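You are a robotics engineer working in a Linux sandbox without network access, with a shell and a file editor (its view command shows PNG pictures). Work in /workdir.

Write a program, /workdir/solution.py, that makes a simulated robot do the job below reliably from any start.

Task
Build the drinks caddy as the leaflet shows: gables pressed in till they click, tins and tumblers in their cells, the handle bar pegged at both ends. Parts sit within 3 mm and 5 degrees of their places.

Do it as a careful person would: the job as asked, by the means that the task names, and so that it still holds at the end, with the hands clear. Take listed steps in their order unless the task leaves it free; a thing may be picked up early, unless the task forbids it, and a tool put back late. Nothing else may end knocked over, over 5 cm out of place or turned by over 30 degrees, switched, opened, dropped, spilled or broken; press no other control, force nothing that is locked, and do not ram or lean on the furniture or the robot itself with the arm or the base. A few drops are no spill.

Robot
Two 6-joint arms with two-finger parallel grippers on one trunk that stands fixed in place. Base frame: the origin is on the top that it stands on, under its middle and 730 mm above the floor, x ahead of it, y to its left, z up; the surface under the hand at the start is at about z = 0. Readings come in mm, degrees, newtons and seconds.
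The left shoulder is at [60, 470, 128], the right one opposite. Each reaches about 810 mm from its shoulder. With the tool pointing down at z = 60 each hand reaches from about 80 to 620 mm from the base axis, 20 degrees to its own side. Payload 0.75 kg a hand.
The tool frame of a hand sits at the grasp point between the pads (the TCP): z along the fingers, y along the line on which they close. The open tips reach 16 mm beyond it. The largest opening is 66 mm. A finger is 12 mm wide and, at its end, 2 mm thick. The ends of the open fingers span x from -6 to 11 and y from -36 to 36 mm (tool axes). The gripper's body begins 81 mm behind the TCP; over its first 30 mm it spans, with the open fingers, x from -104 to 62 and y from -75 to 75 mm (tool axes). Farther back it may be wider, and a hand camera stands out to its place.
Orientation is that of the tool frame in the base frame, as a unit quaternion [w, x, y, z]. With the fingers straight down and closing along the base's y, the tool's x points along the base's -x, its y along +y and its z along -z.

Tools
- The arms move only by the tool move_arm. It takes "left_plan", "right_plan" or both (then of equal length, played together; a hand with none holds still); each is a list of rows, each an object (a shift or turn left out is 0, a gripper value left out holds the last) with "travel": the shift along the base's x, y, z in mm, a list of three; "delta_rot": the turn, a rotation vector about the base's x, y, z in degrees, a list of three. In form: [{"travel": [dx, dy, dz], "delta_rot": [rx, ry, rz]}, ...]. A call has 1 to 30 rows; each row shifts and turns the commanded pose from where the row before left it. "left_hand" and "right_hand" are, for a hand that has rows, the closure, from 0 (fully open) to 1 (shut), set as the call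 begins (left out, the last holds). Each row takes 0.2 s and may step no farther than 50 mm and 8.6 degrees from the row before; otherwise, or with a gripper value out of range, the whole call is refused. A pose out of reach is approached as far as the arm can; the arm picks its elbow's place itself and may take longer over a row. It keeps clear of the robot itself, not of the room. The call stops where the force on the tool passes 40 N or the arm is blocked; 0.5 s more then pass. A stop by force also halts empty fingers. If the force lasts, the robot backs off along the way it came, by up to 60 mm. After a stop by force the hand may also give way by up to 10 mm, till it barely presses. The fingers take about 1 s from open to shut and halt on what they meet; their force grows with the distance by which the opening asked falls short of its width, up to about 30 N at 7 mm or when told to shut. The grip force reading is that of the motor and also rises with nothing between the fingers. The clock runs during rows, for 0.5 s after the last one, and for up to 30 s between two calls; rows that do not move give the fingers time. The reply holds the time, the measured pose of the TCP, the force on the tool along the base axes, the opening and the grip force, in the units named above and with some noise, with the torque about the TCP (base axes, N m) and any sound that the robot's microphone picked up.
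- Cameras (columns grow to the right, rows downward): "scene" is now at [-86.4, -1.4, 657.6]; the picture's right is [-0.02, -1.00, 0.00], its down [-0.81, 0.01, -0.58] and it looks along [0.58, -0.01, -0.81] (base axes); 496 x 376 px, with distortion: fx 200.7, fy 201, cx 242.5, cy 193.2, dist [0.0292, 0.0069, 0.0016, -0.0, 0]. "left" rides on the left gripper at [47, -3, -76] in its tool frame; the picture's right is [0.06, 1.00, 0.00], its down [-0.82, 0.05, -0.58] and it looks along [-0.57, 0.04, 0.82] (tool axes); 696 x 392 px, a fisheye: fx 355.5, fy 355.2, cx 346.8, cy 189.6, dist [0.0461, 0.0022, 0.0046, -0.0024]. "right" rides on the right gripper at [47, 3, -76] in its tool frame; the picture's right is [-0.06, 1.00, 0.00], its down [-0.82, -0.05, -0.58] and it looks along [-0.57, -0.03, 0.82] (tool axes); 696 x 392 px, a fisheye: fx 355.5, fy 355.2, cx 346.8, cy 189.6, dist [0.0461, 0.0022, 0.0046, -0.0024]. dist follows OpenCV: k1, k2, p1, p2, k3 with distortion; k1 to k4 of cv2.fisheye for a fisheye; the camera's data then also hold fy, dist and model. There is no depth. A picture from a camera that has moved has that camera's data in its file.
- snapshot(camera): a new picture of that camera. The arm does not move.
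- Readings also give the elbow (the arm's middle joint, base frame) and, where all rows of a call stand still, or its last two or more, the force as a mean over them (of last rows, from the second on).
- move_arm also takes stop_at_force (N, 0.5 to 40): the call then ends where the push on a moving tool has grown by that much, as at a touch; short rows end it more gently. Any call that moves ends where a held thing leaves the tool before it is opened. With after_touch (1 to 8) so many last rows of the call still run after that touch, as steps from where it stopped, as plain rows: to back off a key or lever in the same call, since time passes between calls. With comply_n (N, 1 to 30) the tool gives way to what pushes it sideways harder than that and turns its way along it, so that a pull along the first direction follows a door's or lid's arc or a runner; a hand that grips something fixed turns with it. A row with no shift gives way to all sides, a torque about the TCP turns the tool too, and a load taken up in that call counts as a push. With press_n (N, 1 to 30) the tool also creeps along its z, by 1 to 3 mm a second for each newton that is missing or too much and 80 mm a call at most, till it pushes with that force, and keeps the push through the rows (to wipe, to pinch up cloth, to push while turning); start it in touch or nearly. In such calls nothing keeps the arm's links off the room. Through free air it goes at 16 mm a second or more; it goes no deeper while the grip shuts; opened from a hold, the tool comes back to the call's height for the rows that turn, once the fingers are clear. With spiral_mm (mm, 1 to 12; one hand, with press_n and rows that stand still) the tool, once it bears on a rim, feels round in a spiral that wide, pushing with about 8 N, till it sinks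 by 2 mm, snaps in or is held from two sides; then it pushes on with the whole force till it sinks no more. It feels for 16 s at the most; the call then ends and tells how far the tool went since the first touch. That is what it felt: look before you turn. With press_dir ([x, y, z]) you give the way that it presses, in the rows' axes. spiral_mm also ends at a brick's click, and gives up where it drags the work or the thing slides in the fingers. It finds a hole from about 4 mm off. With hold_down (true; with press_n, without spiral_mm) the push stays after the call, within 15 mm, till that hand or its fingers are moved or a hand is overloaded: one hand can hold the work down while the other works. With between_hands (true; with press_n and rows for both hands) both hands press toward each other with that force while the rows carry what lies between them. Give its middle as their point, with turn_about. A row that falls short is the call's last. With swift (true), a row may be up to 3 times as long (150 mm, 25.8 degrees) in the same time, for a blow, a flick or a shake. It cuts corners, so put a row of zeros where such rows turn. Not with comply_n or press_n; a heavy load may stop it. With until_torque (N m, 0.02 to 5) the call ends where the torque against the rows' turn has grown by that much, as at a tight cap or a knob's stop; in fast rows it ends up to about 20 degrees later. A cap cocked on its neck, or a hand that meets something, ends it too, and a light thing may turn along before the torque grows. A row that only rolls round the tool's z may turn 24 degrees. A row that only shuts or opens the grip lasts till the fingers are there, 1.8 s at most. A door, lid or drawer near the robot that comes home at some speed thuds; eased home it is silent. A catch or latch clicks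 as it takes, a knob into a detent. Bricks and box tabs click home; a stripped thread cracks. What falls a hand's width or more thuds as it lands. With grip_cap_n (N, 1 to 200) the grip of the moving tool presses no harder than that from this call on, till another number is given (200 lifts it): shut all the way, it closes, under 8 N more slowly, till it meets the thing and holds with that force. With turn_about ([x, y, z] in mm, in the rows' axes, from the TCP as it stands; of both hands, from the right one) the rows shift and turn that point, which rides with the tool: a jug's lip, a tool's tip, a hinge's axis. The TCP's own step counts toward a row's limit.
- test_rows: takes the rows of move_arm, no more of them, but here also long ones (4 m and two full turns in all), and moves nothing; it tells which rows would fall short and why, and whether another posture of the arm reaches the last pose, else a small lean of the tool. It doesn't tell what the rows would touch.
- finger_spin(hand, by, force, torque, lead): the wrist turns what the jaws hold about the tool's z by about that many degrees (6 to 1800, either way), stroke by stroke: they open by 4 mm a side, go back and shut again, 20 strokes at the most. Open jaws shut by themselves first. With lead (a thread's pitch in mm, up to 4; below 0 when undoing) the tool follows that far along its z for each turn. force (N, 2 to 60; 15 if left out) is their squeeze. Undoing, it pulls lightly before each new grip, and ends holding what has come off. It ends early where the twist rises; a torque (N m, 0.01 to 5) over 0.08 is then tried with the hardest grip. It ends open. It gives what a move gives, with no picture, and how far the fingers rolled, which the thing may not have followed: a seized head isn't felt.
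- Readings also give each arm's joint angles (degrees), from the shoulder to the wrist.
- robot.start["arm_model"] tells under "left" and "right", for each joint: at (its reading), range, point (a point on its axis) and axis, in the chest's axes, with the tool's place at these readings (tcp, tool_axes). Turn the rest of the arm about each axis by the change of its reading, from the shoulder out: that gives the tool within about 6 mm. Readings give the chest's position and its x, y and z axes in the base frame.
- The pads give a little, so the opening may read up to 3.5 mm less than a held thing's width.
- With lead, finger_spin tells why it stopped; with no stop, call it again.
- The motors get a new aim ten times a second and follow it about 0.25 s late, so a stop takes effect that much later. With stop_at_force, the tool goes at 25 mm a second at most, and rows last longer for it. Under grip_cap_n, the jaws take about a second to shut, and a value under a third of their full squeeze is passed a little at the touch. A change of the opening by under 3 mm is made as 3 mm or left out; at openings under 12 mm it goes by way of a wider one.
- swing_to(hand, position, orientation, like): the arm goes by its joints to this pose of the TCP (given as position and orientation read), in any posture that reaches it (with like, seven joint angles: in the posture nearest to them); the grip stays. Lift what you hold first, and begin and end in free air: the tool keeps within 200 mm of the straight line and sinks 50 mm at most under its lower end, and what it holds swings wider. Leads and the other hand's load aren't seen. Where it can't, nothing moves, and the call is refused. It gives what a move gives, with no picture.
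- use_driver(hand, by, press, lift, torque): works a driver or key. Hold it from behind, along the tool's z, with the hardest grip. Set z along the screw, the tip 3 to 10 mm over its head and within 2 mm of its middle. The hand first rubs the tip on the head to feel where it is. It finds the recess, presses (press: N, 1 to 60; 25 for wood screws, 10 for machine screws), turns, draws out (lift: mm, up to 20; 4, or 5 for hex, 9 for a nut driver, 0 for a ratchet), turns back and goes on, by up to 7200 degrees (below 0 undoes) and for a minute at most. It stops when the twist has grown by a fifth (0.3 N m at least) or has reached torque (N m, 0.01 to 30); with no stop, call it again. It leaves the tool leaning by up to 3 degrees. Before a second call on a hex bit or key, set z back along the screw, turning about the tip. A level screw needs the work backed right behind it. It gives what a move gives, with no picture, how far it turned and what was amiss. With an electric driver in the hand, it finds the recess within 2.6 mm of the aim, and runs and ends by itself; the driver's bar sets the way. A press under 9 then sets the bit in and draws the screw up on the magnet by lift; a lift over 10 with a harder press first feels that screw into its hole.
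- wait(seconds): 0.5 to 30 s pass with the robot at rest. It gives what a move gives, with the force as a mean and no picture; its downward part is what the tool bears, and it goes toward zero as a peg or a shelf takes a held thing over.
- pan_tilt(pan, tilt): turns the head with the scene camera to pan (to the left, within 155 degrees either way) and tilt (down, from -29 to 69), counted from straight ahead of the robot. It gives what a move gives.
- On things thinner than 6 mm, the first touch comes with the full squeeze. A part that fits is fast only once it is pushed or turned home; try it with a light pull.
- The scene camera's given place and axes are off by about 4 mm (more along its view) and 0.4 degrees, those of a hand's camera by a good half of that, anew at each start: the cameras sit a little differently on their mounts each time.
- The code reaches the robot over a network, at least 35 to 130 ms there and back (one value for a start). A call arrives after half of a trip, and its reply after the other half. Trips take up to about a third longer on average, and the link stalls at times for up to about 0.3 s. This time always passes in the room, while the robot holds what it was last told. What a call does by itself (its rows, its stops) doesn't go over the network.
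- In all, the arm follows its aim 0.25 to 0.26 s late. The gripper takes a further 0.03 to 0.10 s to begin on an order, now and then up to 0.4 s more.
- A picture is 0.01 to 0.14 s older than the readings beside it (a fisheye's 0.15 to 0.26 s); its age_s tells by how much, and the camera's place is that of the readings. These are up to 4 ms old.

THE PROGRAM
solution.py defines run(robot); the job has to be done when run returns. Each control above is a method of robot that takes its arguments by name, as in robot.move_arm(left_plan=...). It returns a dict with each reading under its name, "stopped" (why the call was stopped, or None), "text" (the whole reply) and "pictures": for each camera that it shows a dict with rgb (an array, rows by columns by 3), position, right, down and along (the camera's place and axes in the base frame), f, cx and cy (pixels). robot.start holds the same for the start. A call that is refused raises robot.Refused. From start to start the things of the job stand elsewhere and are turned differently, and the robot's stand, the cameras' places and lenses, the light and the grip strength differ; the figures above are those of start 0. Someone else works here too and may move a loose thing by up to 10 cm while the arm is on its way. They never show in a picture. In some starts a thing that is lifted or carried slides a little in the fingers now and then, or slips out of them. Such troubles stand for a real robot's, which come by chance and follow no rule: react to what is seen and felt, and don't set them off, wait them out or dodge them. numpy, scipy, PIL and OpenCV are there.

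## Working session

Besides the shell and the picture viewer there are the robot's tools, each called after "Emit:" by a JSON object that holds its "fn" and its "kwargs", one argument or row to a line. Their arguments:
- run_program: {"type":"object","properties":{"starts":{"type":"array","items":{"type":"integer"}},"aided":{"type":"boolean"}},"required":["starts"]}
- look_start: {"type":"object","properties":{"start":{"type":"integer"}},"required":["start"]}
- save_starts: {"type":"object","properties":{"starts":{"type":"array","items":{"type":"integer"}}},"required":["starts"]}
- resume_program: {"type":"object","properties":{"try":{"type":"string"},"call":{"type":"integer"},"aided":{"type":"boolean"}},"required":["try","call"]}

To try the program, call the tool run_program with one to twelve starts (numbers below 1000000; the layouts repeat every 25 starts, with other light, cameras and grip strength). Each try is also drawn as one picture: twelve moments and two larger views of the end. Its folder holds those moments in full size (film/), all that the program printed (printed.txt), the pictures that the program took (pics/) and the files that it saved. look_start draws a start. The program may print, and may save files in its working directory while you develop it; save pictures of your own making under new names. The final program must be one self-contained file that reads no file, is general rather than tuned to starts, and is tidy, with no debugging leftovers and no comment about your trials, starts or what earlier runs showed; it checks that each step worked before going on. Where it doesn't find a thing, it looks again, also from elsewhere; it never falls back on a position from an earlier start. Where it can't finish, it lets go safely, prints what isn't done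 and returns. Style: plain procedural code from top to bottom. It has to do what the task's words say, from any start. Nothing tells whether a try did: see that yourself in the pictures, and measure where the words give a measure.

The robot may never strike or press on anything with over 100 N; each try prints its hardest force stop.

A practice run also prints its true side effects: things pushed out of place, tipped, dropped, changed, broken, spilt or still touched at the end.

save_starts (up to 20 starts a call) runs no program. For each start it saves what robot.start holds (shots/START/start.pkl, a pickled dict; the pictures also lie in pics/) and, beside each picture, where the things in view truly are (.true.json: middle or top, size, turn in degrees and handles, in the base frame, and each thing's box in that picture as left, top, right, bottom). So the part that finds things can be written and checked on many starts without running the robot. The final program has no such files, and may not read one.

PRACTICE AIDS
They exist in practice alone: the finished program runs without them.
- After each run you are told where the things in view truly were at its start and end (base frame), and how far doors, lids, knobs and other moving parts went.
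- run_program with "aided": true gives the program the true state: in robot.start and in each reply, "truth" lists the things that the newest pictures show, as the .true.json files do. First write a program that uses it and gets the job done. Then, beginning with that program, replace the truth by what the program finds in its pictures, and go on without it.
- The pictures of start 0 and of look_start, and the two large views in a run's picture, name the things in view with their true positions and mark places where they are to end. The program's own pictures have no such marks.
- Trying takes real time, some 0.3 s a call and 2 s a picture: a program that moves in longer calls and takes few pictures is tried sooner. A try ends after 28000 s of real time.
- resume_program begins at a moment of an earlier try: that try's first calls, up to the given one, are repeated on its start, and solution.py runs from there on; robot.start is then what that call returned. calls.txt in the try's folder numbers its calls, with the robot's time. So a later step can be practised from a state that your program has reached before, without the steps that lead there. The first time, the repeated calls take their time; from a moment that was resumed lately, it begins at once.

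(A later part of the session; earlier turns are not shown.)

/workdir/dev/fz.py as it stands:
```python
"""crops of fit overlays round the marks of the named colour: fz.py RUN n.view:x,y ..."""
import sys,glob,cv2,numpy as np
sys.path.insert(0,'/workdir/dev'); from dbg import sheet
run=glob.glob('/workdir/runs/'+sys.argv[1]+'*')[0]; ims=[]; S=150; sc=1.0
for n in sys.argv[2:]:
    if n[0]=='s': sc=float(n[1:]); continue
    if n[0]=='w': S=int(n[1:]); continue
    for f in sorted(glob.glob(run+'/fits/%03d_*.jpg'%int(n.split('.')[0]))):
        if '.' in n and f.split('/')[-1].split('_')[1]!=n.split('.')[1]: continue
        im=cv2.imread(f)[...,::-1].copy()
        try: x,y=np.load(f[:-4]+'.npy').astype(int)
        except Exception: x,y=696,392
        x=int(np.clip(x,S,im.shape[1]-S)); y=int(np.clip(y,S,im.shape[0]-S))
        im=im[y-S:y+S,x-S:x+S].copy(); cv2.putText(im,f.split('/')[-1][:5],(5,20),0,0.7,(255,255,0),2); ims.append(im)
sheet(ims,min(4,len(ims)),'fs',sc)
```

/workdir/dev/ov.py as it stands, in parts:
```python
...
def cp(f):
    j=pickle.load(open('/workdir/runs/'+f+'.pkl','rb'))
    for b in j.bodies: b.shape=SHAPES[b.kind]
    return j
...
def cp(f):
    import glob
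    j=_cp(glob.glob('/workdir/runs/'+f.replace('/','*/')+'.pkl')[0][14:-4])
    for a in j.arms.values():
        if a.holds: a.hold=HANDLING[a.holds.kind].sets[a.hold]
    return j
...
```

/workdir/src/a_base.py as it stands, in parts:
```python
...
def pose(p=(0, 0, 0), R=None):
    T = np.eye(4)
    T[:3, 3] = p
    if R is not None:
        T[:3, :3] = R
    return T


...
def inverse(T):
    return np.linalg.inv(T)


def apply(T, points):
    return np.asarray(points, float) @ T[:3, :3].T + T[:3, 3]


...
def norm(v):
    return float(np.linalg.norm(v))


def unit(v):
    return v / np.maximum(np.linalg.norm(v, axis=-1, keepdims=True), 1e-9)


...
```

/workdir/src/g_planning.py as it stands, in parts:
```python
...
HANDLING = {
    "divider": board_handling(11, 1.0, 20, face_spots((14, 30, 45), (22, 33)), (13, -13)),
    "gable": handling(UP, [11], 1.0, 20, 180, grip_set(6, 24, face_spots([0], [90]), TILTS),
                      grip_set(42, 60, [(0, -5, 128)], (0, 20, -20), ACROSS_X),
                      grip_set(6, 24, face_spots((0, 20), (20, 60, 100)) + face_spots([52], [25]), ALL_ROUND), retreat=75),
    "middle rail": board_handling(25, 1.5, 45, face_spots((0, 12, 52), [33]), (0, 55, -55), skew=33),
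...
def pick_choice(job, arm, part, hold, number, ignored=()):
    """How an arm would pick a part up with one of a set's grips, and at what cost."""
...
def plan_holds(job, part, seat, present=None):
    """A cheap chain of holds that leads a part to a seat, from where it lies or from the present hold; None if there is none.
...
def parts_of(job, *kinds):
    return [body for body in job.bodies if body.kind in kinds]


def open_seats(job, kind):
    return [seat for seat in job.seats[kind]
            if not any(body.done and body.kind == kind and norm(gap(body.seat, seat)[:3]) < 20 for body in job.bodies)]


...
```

```bash
cd /workdir && cat dev/ov.py | head -40 | cut -c1-200; ls runs/043_start125 | grep cp_ | tr '\n' ' '; python dev/fz.py 043_start125 191.0 192.0 w200 s2 | tail -1; ./tl 043_start125 "fit 192" 0 12
```

```text
import sys; sys.path.insert(0,'/workdir/dev')
from dbg import *
exec(source())
def draw(view,bodies,scale=2,col=(0,255,255)):
    im=cv2.resize(view.rgb.clip(0,255).astype(np.uint8),None,fx=scale,fy=scale,interpolation=cv2.INTER_CUBIC)
    eye=view.T[:3,3]
    for b in bodies:
        s=b.shape; p=apply(b.T,s.marks); r=unit(p-eye); f1=((s.one@b.T[:3,:3].T)*r).sum(1)<0; f2=((s.two@b.T[:3,:3].T)*r).sum(1)<0
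        ok=np.where((s.one*s.two).sum(1)>.9,f1!=f2,f1|f2)
        d=cast(bodies,eye,r)[0]; ok&=d>np.linalg.norm(p-eye,axis=1)-1
        for u in project(view,p[ok]):
            if abs(u).max()<3000: cv2.circle(im,tuple(int(c) for c in np.round(((u+.5)*scale-.5)*16)),14,col,-1,cv2.LINE_AA,4)
    return im[::-1,::-1].copy() if view.fisheye else im
import json
KIND={'caddy floor':'floor','handle bar':'bar','handle peg':'peg','orange powder tin':'orange tin','lemon powder tin':'lemon tin','berry powder tin':'berry tin','steel tumbler':'tumbler'}
def from_truth(things,racks=True):
    out=[]; seen=set()
    for t in things:
        k=KIND.get(t['name'],t['name']); c=np.array(t['centre'],float)
        if k not in SHAPES or (k,tuple(c)) in seen: continue
        seen.add((k,tuple(c)))
        R=rz(t['yaw']+(90 if k in('divider','gable') else 0)); s=SHAPES[k]
        b=new_body(k,pose(c-R@((s.low+s.high)/2),R)); b.tilt=t['tilt']; out.append(b)
    if racks:
        m=[b for b in out if b.kind=='middle rail']; sr=[b for b in out if b.kind=='side rail']
        if m and sr:
            T=m[0].T.copy(); T[2,3]=0
            if apply(inverse(T),sr[0].T[:3,3])[1]>0: T=T@pose(R=rz(180))
            out.append(new_body('rail rack',T))
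        d=sorted([b for b in out if b.kind=='divider'],key=lambda b:b.T[1,3])
        if len(d)==2:
            T=d[0].T.copy(); T[2,3]=0
            if T[1,1]<0: T=T@pose(R=rz(180))
            out.append(new_body('plate rack',T@pose([0,67.5,0])))
    return out
def shot(s):
    S=pickle.load(open(f'/workdir/shots/{s}/start.pkl','rb')); th=[]
    for c in ['scene','left','right']: th+=json.load(open(f'/workdir/shots/{s}/pics/000_{c}.true.json'))['things']
    return S,from_truth(th)
SHOTS=list(range(30))+list(range(50,55))+list(range(75,80))
cp_104.pkl cp_151.pkl cp_199.pkl cp_257.pkl cp_290.pkl cp_322.pkl cp_354.pkl cp_390.pkl cp_443.pkl cp_479.pkl cp_515.pkl cp_551.pkl cp_57.pkl cp_586.pkl cp_632.pkl cp_671.pkl cp_684.pkl cp_688.pkl cp_692.pkl cp_696.pkl cp_767.pkl [704 1417] fit 192 confirm pe:81 all:81 err 0.5 firm 0.76
[704 1417] grasp peg right 52 [288.7 -294.3 16.9] lean 91 tool [0.02 0 -1 ]
[709 1424] got [-0.6 0.8 0 -0 -0 0 ] 50.8
[710 1426] handover from right to set 0 30 cost 100 meeting -1 [356 -89 148]
[714 1440] fit 193 measure_offer pe:90 all:90 err 0.7 firm 0.85
[717 1442] fit 194 measure_offer pe:86 all:86 err 1.8 firm 0.64
[718 1444] grasp peg left 16 [354.6 -90.7 145.3] lean 11 tool [-0.12 -0.84 -0.54]
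[723 1451] got [-0.2 0 -0.5 0 -0.1 0 ] 14.0
[727 1459] fit 195 check_caddy all:74 err 0.8 firm 0.68
[730 1464] fit 196 confirm all:84 err 0.7 firm 0.77
[733 1466] fit 197 measure_hold pe:81 all:84 err 1.0 firm 0.60
[733 1466] fit 198 measure_bar ba:75 all:75 err 0.1 firm 0.58
```

View /workdir/v/fs.png

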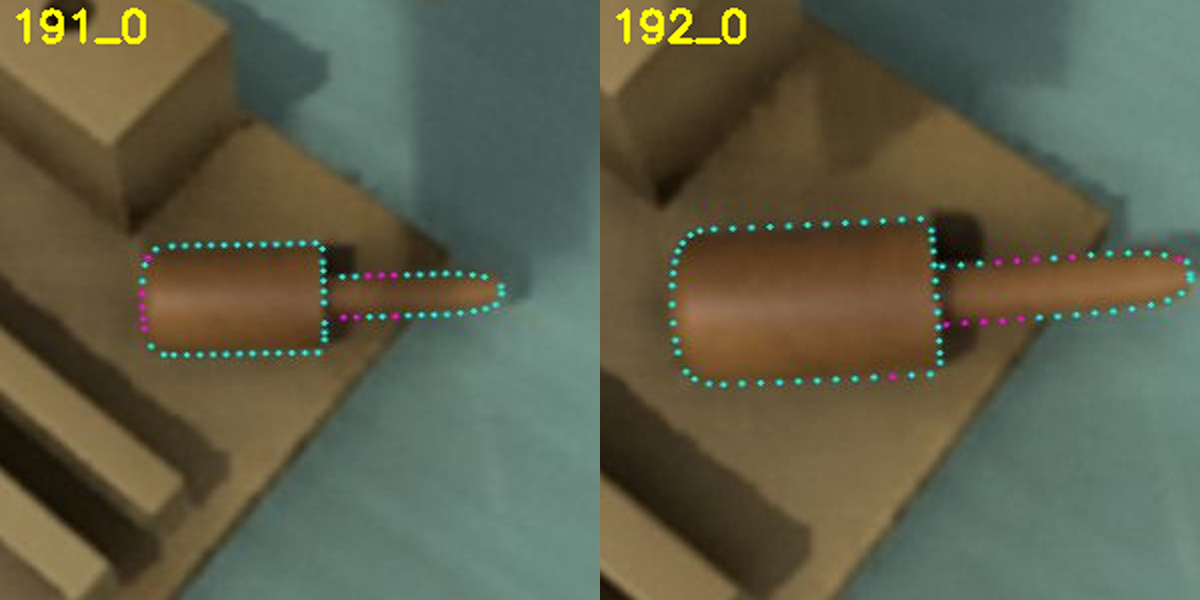

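```bash
cd /workdir && sed -n 41,80p dev/ov.py | cut -c1-220; cat > /tmp/p1.py <<'E'
import sys; sys.path.insert(0,'/workdir/dev')
from ov import *
job=cp('043_start125/cp_684'); job.failed_picks=[]
peg=[p for p in parts_of(job,'peg') if not p.done][0]
z=np.array([-0.63,0.77,-0.01]); z/=norm(z); x=unit(np.cross([0,0,1],z)); 
peg.T=pose([289,-294,17],np.stack([x,np.cross(z,x),z],1))
print(apply(inverse(job.racks[1].T),peg.T[:3,3]))
for arm in job.arms.values():
  for fam,hold in enumerate(HANDLING['peg'].sets):
    c=[pick_choice(job,arm,peg,hold,n).cost for n in range(len(hold.grips))]
    print(arm.hand,fam,[(n,round(x)) for n,x in enumerate(c) if x<np.inf])
import time; t=time.time(); print(plan_holds(job,peg,open_seats(job,'peg')[0]) is None,time.time()-t)
E
python /tmp/p1.py
```

```text
def show(view,res,scale=2,gain=1.3):
    im=cv2.resize((view.rgb*gain).clip(0,255).astype(np.uint8),None,fx=scale,fy=scale,interpolation=cv2.INTER_CUBIC)
    for m in res.marks:
        if m.view is view:
            for u,h in zip(project(view,m.points),m.hits):
                cv2.circle(im,tuple(int(c) for c in np.round(((u+.5)*scale-.5)*16)),14,(0,255,255) if h else (255,0,255),-1,cv2.LINE_AA,4)
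    return im[::-1,::-1].copy() if view.fisheye else im
CAL={'left':([0.73,-0.07,-0.14,-1.58,0.9,0.03],[-0.39,-1.07,0.51,-0.34,0.1,0.08]),'right':([-0.69,-0.21,0.12,1.51,-0.07,-2.66],[-1.1,0.49,-0.14,-0.3,0.04,0.04])}
def log_views(run,cal=CAL):
    L=load(run); out=[]; tag=''
    for n,k,r in L:
        if n=='note': tag=k.get('tag','')
        if 'left_position' in r: last=r
        if n=='snapshot':
            h=k['camera']; P=r['pictures'][h]; Ts={g:forward(g,read_joints(g,last)+cal[g][0]) for g in HANDS}; scr=[]
            for g in HANDS: scr+=gripper_bodies(Ts[g],last[g+'_grip_width'])[:2 if g==h else 3]
            T=given_pose(P) if h=='scene' else Ts[h]@inverse(forward(h,read_joints(h,last)))@given_pose(P)@twist(np.array(cal[h][1]))
            v=new_view(h,P,T,scr); v.tag=tag; v.tools=Ts; out.append(v)
    return out
def hook_views(run):
    """views as the program saw them"""
    L=load(run); out=[]
    for i,(n,k,r) in enumerate(L):
        if n=='note' and 'screens' in k:
            h,P=list(L[i-1][2]['pictures'].items())[0]; scr=[]
            for g in HANDS: scr+=arm_bodies(Record(hand=g,q=k['qs'][g],offsets=0,base=k.get('bases',{}).get(g,np.eye(4)),opening=k['op'][g]))[:2 if g==h else 9]
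            v=new_view(h,P,k['T'],scr); v.raw=P; v.rgb=v.rgb*(k['gain'] if np.ndim(k['gain']) else 1); v.k=k; v.who=k['who']; v.call=sum(1 for x in L[1:i] if x[0]!='note'); out.append(v)
    return out
def top_view(v,z=0,res=3,xr=(-250,850),yr=(-800,900)):
    x,y=np.meshgrid(np.arange(xr[1],xr[0],-res),np.arange(yr[1],yr[0],-res),indexing='ij'); u=project(v,np.stack([x,y,0*x+z],-1))
    im=(sample(v.rgb,u)*in_picture(v,u)[...,None]).clip(0,255).astype(np.uint8)
    for a in range(-200,xr[1],100): im[int((xr[1]-a)/res),::3]=255
    for a in range(yr[0]//100*100+100,yr[1],100): im[::3 if a else 1,int((yr[1]-a)/res)]=255
    return im
def truth_job(s):
    S,B=shot(s); job=new_job(Record(start=S)); B=list(B)
    for b in job.bodies:
        if b.base is None:
            m=[x for x in B if x.kind==b.kind]
            if m: b.T=m[0].T; B=[x for x in B if x is not m[0]]
[80.2  45.89 16.42]
left 0 []
left 1 []
left 2 []
right 0 []
right 1 [(0, 30), (2, 35), (4, 38), (6, 44), (8, 53), (10, 28), (12, 26), (14, 47), (16, 38), (18, 42), (20, 56), (22, 46), (24, 81), (26, 48), (28, 107), (30, 42), (32, 61), (34, 36), (36, 86), (38, 33)]
right 2 [(1, 109), (2, 101), (3, 92), (7, 119), (8, 113), (9, 92)]
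False 4.305125951766968
```

```bash
cd /workdir && wc -l src/*.py && cp -r src bak/src_ctx12 && cat src/i_handling.py
```

```text
   169 src/a_base.py
   168 src/b_shapes.py
   383 src/c_vision.py
   377 src/d_motion.py
   195 src/e_looking.py
   107 src/f_finding.py
   482 src/g_planning.py
   350 src/h_measuring.py
   254 src/i_handling.py
   213 src/k_job.py
  2698 total


# ---------------------------------------------------------------- taking and handing over

def grasp(job, arm, part, hold, grip):
    """Goes the last stretch to a part, shuts the fingers on it and returns the grip as it has come out.

    Where that fails, they open and draw back."""
    set_opening(job, arm, hold.opening)
    target = part.T @ grip
    for back, pace in ((24, 12), (8, 8), (0, 4)):
        stopped = go(job, arm, target @ pose(-back * UP), pace)["stopped"]
        off = gap(np.eye(4), inverse(target) @ tool(arm))
        if stopped or off[2] + back < -4:
            back_off(job, arm, 50 - back)
            raise Trouble(f"the fingers met something on their way to the {part.kind}")
    set_opening(job, arm, 0)
    if abs(arm.opening - (hold.width - 1.5)) > 3.5:
        set_opening(job, arm, hold.opening)
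        back_off(job, arm, 50)
        raise Trouble(f"the fingers did not get the {part.kind}")
    return grip @ twist(off * [1, 0, 1, 0, 1, 0])


def seize(job, plan):
    """Looks at a part from the side and from before the grasp, and grasps it; returns the grip."""
    arm, part, grip = plan.arm, plan.part, plan.turn @ plan.grip
    first = inspect(job, arm, part, postures(arm, part.T @ grip))
    confirm(job, part, [first], 8)
    job.failed_picks.append(plan)
    reach(job, arm, part.T @ grip @ pose(-50 * UP))
    confirm(job, part, [look(job, arm.hand)] + [first] * (part.kind == "peg"), 2)
    if spare_of(postures(arm, pick_poses(part, grip[None])[0, 0])).min() < 1.5:
        raise Trouble(f"the {part.kind} is out of reach with this grip")
    grip = inverse(plan.turn) @ grasp(job, arm, part, plan.hold, grip)
    job.failed_picks.clear()
    return grip


def take(job, plan):
    arm, part = plan.arm, plan.part
    arm.grip, arm.holds, arm.hold = seize(job, plan), part, plan.hold
    part.base, part.done, part.came_from = None, False, part.T
    if entered_seat(job, part) is None:
        go(job, arm, shifted(tool(arm), 45 * UP), 10, free=False)


def let_go(job, arm, retreat):
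    arm.holds = None
    set_opening(job, arm, arm.opening + 7)
    back_off(job, arm, retreat)


def hand_over(job, over):
    """Passes the held part to the other hand."""
    giver, taker = over.giver.arm, over.arm
    part = giver.holds
    reach(job, giver, over.meeting.T @ giver.grip)
    giver.grip = inverse(over.turn) @ giver.grip
    carry(giver)
    travel(job, taker, part.T @ over.grip @ pose(-50 * UP), winding=True, **closure(taker, FULL_OPENING))
    for doubt in (4, 1.5):
        if support(measure_offer(job, giver, doubt), part) < SEEN:
            raise Trouble(f"the {part.kind} does not show in the fingers")
        go(job, taker, part.T @ over.grip @ pose(-40 * UP), 8, still=2)
    taker.grip, taker.holds, taker.hold = grasp(job, taker, part, over.hold, over.grip), part, over.hold
    let_go(job, giver, 90)


def sweep_out(job, peg, plan):
    """Pushes a peg that lies wedged in its rack out onto the table, with shut fingers."""
    rack = job.racks[1]
    views = [inspect(job, plan.arm, peg, postures(plan.arm, rack.T @ plan.poses[0]))]
    measure_rack(job, views)
    confirm(job, peg, views, 8)
    if not (plan := plan_sweep(job, peg)):
        return
    arm, (above, start, *_, end, away) = plan.arm, plan.poses
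    reach(job, arm, rack.T @ above, **closure(arm, 0))
    measure_rack(job, [look(job, arm.hand)])
    go(job, arm, rack.T @ above, 8, still=3)
    if go(job, arm, rack.T @ start, 6)["stopped"] or norm(gap(tool(arm), rack.T @ start)[:3]) > 4:
        go(job, arm, rack.T @ above, 10, free=False)
        raise Trouble("the fingers met something on their way into the rack")
    go(job, arm, rack.T @ end, 6, free=False)
    go(job, arm, shifted(tool(arm), gap(end, away)[:3]), 10, free=False)
    peg.T = rack.T @ pose([np.sign(end[0, 3]) * 125, 23, 0])
    lose(job, peg)


def set_aside(job, arm):
    """Lays the held part on a free spot of the table and lets go of it."""
    part, random = arm.holds, np.random.default_rng(6)
    as_held = pose(-(part.shape.corners @ part.T[2, :3]).min() * UP, part.T[:3, :3])
    spots = random.uniform([150, -450, -180], [550, 450, 180], (4000, 3))
    bodies, points = fixed_obstacles(job, [part]), hand_points(arm.opening + 8)
    choices = []
    for lying in (rest_poses(part)[part.kind not in (*CANS, "bar")], as_held):
        places = flat_poses(spots) @ pose(-12 * UP) @ lying @ random.choice(HANDLING[part.kind].turns, len(spots))
        outlines = places[:, None, :2, 3] + part.shape.marks[::5] @ np.swapaxes(places[:, :2, :3], -1, -2)
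        roomy = sample(free_table(job, [part]), (outlines - CORNER)[..., ::-1] / FINE).min(1)
        tools = places[np.argsort(-roomy)[:300]] @ arm.grip
        cost, row = best_row(job, arm, np.stack([pose(60 * UP) @ tools, tools, tools @ pose(-50 * UP)], 1), points, bodies)
        choices.append((cost + 100 * (lying is as_held), tools[row]))
    cost, target = min(choices, key=lambda choice: choice[0])
    if cost == np.inf:
        raise Trouble(f"there is no room to lay the {part.kind} down")
    reach(job, arm, shifted(target, 60 * UP))
    for height, pace in ((10, 10), (0, 4)):
        go(job, arm, shifted(target, height * UP), pace, free=False)
    let_go(job, arm, 50)


# ---------------------------------------------------------------- setting in

BAR_SHORT = 3.0


def advance(job, arm, seat, short, pace, free=False):
    """Leads the held part along its way till it is that far short of its seat; tells by how much it stays behind."""
    part = arm.holds
    go(job, arm, goal(job, part, seat) @ pose(short * HANDLING[part.kind].way) @ arm.grip, pace, free=free)
    return offset(job, part, seat)[0] - short


def arrive(job, arm, seat):
    """Brings the held part above the caddy and, if that stands as it did, before its seat; measures both there."""
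    part, grip = arm.holds, arm.grip
    before = goal(job, part, seat) @ HANDLING[part.kind].arrival
    top = max(apply(body.T, body.shape.corners)[:, 2].max() for body in group_of(job, job.floor))
    level = (before @ grip)[2, 3] + top + 15 - apply(before, part.shape.corners)[:, 2].min()
    reach(job, arm, tool(arm, raised(arm, postures(arm, before @ grip), level)))
    check_caddy(job)
    confirm(job, job.floor, [watch(job, arm, job.floor.T @ seat), look(job, arm.hand)], 5)
    travel(job, arm, goal(job, part, seat) @ HANDLING[part.kind].arrival @ grip, winding=True)
    measure_hold(job, arm, 4)
    if norm(gap(grip, arm.grip)[:3]) > 6:
        raise Trouble(f"the {part.kind} has slid in the fingers")


def feel_round(job, arm):
    """Lets the held part, which bears on a rim, feel round for the opening, and measures where that has led."""
    send(job, arm, [], 10, press_n=6, spiral_mm=4, press_dir=[0, 0, -1])
    lose_command(arm)
    measure_hold(job, arm, 7)
    measure_hold(job, arm, 2)


def pass_gate(job, arm, seat, gate):
    """Brings the held part through a narrow opening: it is measured before it, and drawn back where it meets the rim."""
    rules = HANDLING[arm.holds.kind]
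    free, across = gate == rules.gates[0], np.cross(rules.way, [0, 1, 0])
    spiral = arm.holds.kind not in ("bar", "peg")
    for attempt in range(7):
        advance(job, arm, seat, gate + 8, 8, free and not attempt)
        measure_hold(job, arm, 1.5)
        aimed = seat @ pose((attempt > 1 + spiral) * turn(90 * attempt * rules.way) @ across)
        for beyond in (4.5, 2, 5, 2, 5, 2):
            advance(job, arm, aimed, gate + beyond, 3, free)
            if beyond == 2 and offset(job, arm.holds, aimed)[1] < rules.slack:
                break
        if advance(job, arm, aimed, gate - 6, 3) < 3.5:
            return
        if attempt % 2 and spiral:
            feel_round(job, arm)
            if offset(job, arm.holds, seat)[0] < gate - 3:
                return
    raise Trouble(f"the {arm.holds.kind} does not go in")


def press_down(job, arm, most):
    """Pushes the held part down ever harder, up to a force or till it clicks, and eases off."""
    q = postures(arm, shifted(tool(arm), -UP))
    for force in range(5, most + 1, 5):
        if bear_on(job, arm, q, -force * UP)["stopped"] or job.clicked:
            break
    bear_on(job, arm, arm.q, 0 * UP)


def slide_bar(job, arm, seat, short, distance):
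    """Slides the bar, by the held peg that is that far short of its seat, till that is at a distance from the middle."""
    bar, outward = parts_of(job, "bar")[0], np.sign(seat[0, 3]) * job.floor.T[:3, 0]
    advance(job, arm, seat, short, 4)
    before, T = arm.holds.T[:3, 3], goal(job, arm.holds, seat) @ pose(short * UP)
    go(job, arm, shifted(T, (distance - (T - job.floor.T)[:3, 3] @ outward) * outward) @ arm.grip, 2, free=False)
    bar.T = shifted(bar.T, (arm.holds.T[:3, 3] - before) @ outward * outward)
    note_seat(bar)


def bring_home(job, arm, seat):
    """Leads the held part the last stretch, and measures that it has got there.

    A gable has to click. A peg whose head is past the gable's top sinks the rest of the way by itself."""
    part = arm.holds
    end = BAR_SHORT if part.kind == "bar" else 0
    for attempt in range(4):
        if part.kind in CANS:
            advance(job, arm, seat, 7, 8, free=True)
            measure_hold(job, arm, 1.5)
            advance(job, arm, seat, 3, 3, free=True)
        if part.kind == "peg" and abs(apply(inverse(job.floor.T), goal(job, part, seat)[:3, 3])[0]) < HOLE_SPOT + 0.5 + attempt:
            slide_bar(job, arm, seat, 16, HOLE_SPOT + 1.3 + 0.5 * attempt)
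        advance(job, arm, seat, end or -1.5, 4)
        if part.kind == "gable" and not job.clicked:
            press_down(job, arm, 30)
        elif attempt and part.kind not in ("bar", "peg") and offset(job, part, seat)[0] > 1.2:
            press_down(job, arm, 10)
        if part.kind == "gable" and job.clicked:
            return
        measure_hold(job, arm, 1.5)
        short, aside = offset(job, part, seat)
        if part.kind != "gable" and max(abs(short - end), aside) < (4 if part.kind == "peg" else 1.6 + 0.3 * attempt):
            return
        advance(job, arm, seat, end + 5, 4)
    raise Trouble(f"the {part.kind} does not go home")


def set_in(job, arm, seat):
    """Leads the held part into its seat, or further home; where it does not go in, it is drawn out again."""
    rules, entered = HANDLING[arm.holds.kind], entered_seat(job, arm.holds) is not None
    job.clicked = False
    if entered:
        watch(job, arm, job.floor.T @ seat)
        measure_hold(job, arm, 2)
    else:
        arrive(job, arm, seat)
    try:
        if not entered:
            advance(job, arm, seat, rules.gates[0] + rules.hover - 4, 12, free=True)
            for gate in rules.gates:
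                pass_gate(job, arm, seat, gate)
        bring_home(job, arm, seat)
    except Trouble:
        if arm.holds and not job.clicked:
            advance(job, arm, seat, rules.gates[0] + rules.hover, 8)
        raise


def move_caddy(job):
    """Slides the caddy, by one of its boards, to where the rest of the job is clearly easier, if there is such a place."""
    job.stand, plan = job.floor.T, plan_drag(job)
    if plan:
        arm, other = plan.arm, job.arms[OTHER[plan.arm.hand]]
        park(job, other)
        seize(job, plan)
        hold = inverse(job.floor.T) @ tool(arm)
        try:
            park(job, other)
            follow(job, arm, drag_rows(job, arm, plan.way, hold), still=2, free=False)
        finally:
            job.stand = tool(arm) @ inverse(hold)
            put_group(job, job.floor, job.stand)
            let_go(job, arm, HANDLING[plan.part.kind].retreat)
        confirm(job, job.floor, [look(job, arm.hand)], 5)
```

```bash
cd /workdir && cat src/k_job.py && cat dev/ed.py
```

```text
# ---------------------------------------------------------------- the job

MOST_TROUBLES = 12


def new_job(robot):
    job = Record(robot=robot, arms={hand: new_arm(hand, robot.start) for hand in HANDS}, bodies=[], margin=30.0,
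                 gains={camera: [] for camera in HANDS + ("scene",)}, head_error=np.eye(4), stand=None, clicked=False,
                 calibration=np.zeros(39), seats=dict(SEATS), failed_picks=[], empty_spots=[],
                 heights=np.zeros((110, 180)), walls=np.array([700.0, 570, 900]))

    def add(kind, base=None, seat=None):
        job.bodies.append(Record(kind=kind, shape=SHAPES[kind], T=None, base=base, seat=seat, done=False,
                                 last_seen=None, came_from=None))
        return job.bodies[-1]

    job.floor = add("floor")
    job.racks = [add("plate rack"), add("rail rack")]
    for kind, y in zip(("divider", "divider", "gable", "gable"), PLATE_SLOTS):
        add(kind, job.racks[0], pose([0, y, 21]))
    for kind, y in zip(("middle rail", "side rail", "side rail"), RAIL_SLOTS):
        add(kind, job.racks[1], pose([0, y, 10]))
    for kind in ("bar", "orange tin", "lemon tin", "berry tin", "tumbler", "tumbler", "tumbler", "peg", "peg"):
        add(kind)
    return job


def get_bearings(job):
    """Finds the parts with the head camera, maps the room and calibrates the arms."""
    job.head_error = np.eye(4)
    for body in job.bodies:
        body.T = None
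    views = survey(job)
    if any(body.T is None for body in [job.floor] + job.racks):
        raise Trouble("the caddy's floor or a rack of its parts is not to be seen")
    map_room(job, views)
    calibrate(job)


def prepare(job):
    for tries_left in (3, 2, 1, 0):
        try:
            get_bearings(job)
            break
        except Trouble as trouble:
            if not tries_left:
                raise
            print(f"Trying again: {trouble}.")
    job.margin = 15
    search(job, parts_of(job, "peg"), peg_block(job), 4)


def peg_block(job):
    rack = job.racks[1]
    return apply(rack.last_seen if rack.T is None else rack.T, [0, 50, 0])


def find_part(job, part):
    """Looks for a part where it was last, then with the head camera, then all round."""
    if part.last_seen is None:
        middle = peg_block(job) if part.kind == "peg" else job.floor.T[:3, 3]
    else:
        middle = apply(part.last_seen, (part.shape.low + part.shape.high) / 2)
        if look_closely(job, part, middle):
            return
    if part.kind == "peg":
        search(job, [part], middle, 4)
        search(job, [part], peg_block(job), 4)
    search(job, [part], middle, len(SEARCH_PATTERN), [] if part.kind == "peg" else survey(job))


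def tick_off(job, part, seat):
    part.done, part.base, part.seat = True, job.floor, seat


def find_missing(job, kind):
    """Looks for the caddy if it is lost, and for a part of a kind if it is lost or no other is at hand."""
    if job.floor.T is None or any(part.T is None and part.base for part in parts_of(job, kind)):
        survey(job)
    if job.floor.T is None:
        raise Trouble("the caddy is not to be seen")
    for part in parts_of(job, kind):
        if part.T is None and not holder(job) and (part.last_seen is not None or not loose_parts(job, kind)):
            find_part(job, part)
            for seat in open_seats(job, kind):
                if part.T is not None and is_seated(job, part, seat) and (kind != "gable" or job.clicked):
                    return tick_off(job, part, seat)
    if not loose_parts(job, kind):
        raise Trouble(f"no {kind} is to be found")


def choose_tin_side(job):
    """The empty caddy is the same both ways round; the tins get the row that is easier to reach."""
    stands = np.array([job.floor.T, job.floor.T @ pose(R=rz(180))])
    if np.argmin(sum(work_costs(job, kind, stands) for kind in CANS)):
        job.seats.update({kind: [pose(-seat[:3, 3]) for seat in job.seats[kind]] for kind in CANS})


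def holder(job):
    return next((arm for arm in job.arms.values() if arm.holds), None)


def pick_up(job, kind):
    if kind in CANS and not any(can.done for can in parts_of(job, *CANS)):
        choose_tin_side(job)
    job.plan = next_transfer(job, kind)
    if kind == "peg" and (job.plan is None or job.plan.cost > 2.5 * HANDOVER_COST or job.failed_picks):
        for peg in [job.plan.part] if job.plan else loose_parts(job, kind):
            if sweeping := plan_sweep(job, peg):
                sweep_out(job, peg, sweeping)
                find_missing(job, kind)
                job.plan = next_transfer(job, kind)
                break
    if job.plan is None:
        job.stand = None
        for part in loose_parts(job, kind):
            (distrust if kind == "peg" else lose)(job, part.base or part)
        raise Trouble(f"no arm can get at the {kind}")
    try:
        take(job, job.plan)
    except Trouble:
        if job.plan.part.T is not None and len(job.failed_picks) % 3 == 2:
            lose(job, job.plan.part.base or job.plan.part)
        raise


def get_ready(job, seat):
    """Has the held part change hands till it is held well for a seat; returns the arm and the seat, suitably turned."""
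    if (entered := entered_seat(job, holder(job).holds)) is not None:
        return holder(job), entered
    for _ in range(5):
        arm = holder(job)
        part, place = arm.holds, place_choice(job, arm, arm.holds, seat, arm.grip)
        present = Record(cost=0, arm=arm, hold=arm.hold, family=None, number=None, grip=arm.grip, giver=None,
                         place=place.cost if arm.hold is HANDLING[part.kind].sets[0] else np.inf)
        chain = [present] if present.place < HANDOVER_COST + 25 else plan_holds(job, part, seat, present)
        if chain is None:
            break
        if len(chain) == 1:
            return arm, seat @ place.turn
        hand_over(job, chain[1])
    job.stand = None
    raise Trouble(f"no arm can take the {part.kind} to its place")


def put_in(job, kind):
    """Puts one more part of a kind into the caddy, beginning with the one in hand if there is one."""
    shifted_since = job.stand is None or norm(gap(job.stand, job.floor.T)) > 25 and not holder(job)
    if shifted_since and group_of(job, job.floor)[1:]:
        move_caddy(job)
    if not holder(job):
        if kind == "bar":
            review(job, *CANS)
        pick_up(job, kind)
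    arm, seat = get_ready(job, job.plan.seat)
    part = arm.holds
    set_in(job, arm, seat)
    if kind == "peg":
        slide_bar(job, arm, seat, 0, HOLE_SPOT - (len(open_seats(job, kind)) > 1))
    tick_off(job, part, shifted(seat, gap(seat, inverse(job.floor.T) @ part.T)[:3] * [1, 0, 0]) if kind == "bar" else seat)
    let_go(job, arm, HANDLING[kind].retreat)
    views = [look(job, hand) for hand in [arm.hand] + [OTHER[arm.hand]] * (kind == "peg")]
    check_seats(job, [part] if kind in (*CANS, "bar", "peg") else [], views)


def review(job, *kinds):
    """Looks into the caddy from two sides and checks the parts of some kinds."""
    check_seats(job, parts_of(job, *kinds), look_twice(job, apply(job.floor.T, 70 * UP), (230, 280)))


def build(job):
    """Puts the parts in, in the leaflet's order. After a trouble it goes on from where things are."""
    troubles = dict.fromkeys([*SEATS, None], 0)
    while True:
        kind = next_kind(job)
        try:
            if kind is None:
                return review(job, *CANS, "peg")
            if holder(job) and troubles[kind] % 4 == 3:
                set_aside(job, holder(job))
            find_missing(job, kind)
            if next_kind(job) == kind and loose_parts(job, kind):
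                put_in(job, kind)
        except (Trouble, job.robot.Refused) as trouble:
            troubles[kind] += 1
            if troubles[kind] > MOST_TROUBLES:
                raise
            print(f"Trying again: {trouble}.")


def leave(job):
    """Lays down what the hands hold and takes them away."""
    for arm in job.arms.values():
        with contextlib.suppress(Trouble, job.robot.Refused):
            if arm.holds:
                set_aside(job, arm)
    for arm in job.arms.values():
        with contextlib.suppress(Trouble, job.robot.Refused):
            park(job, arm)


def run(robot):
    job = new_job(robot)
    try:
        prepare(job)
        build(job)
        print("The caddy is built.")
    except (Trouble, robot.Refused) as trouble:
        left = [f"{len(open_seats(job, kind))} x {kind}" for kind in SEATS if open_seats(job, kind)]
        print(f"Giving up: {trouble}. Not done: {', '.join(left) or 'the last check'}.")
    leave(job)
def sub(f,a,b,n=1):
    f=[x for x in __import__('os').listdir('/workdir/src') if x.startswith(f)][0]
    s=open('/workdir/src/'+f).read(); assert s.count(a)>=1,(f,a); open('/workdir/src/'+f,'w').write(s.replace(a,b) if n==0 else s.replace(a,b,n))
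def cut(f,a,b,new):
    """replace from marker a up to (not including) marker b"""
    f=[x for x in __import__('os').listdir('/workdir/src') if x.startswith(f)][0]
    s=open('/workdir/src/'+f).read(); i=s.index(a); j=len(s) if b is None else s.index(b,i+1); open('/workdir/src/'+f,'w').write(s[:i]+new+s[j:])
```

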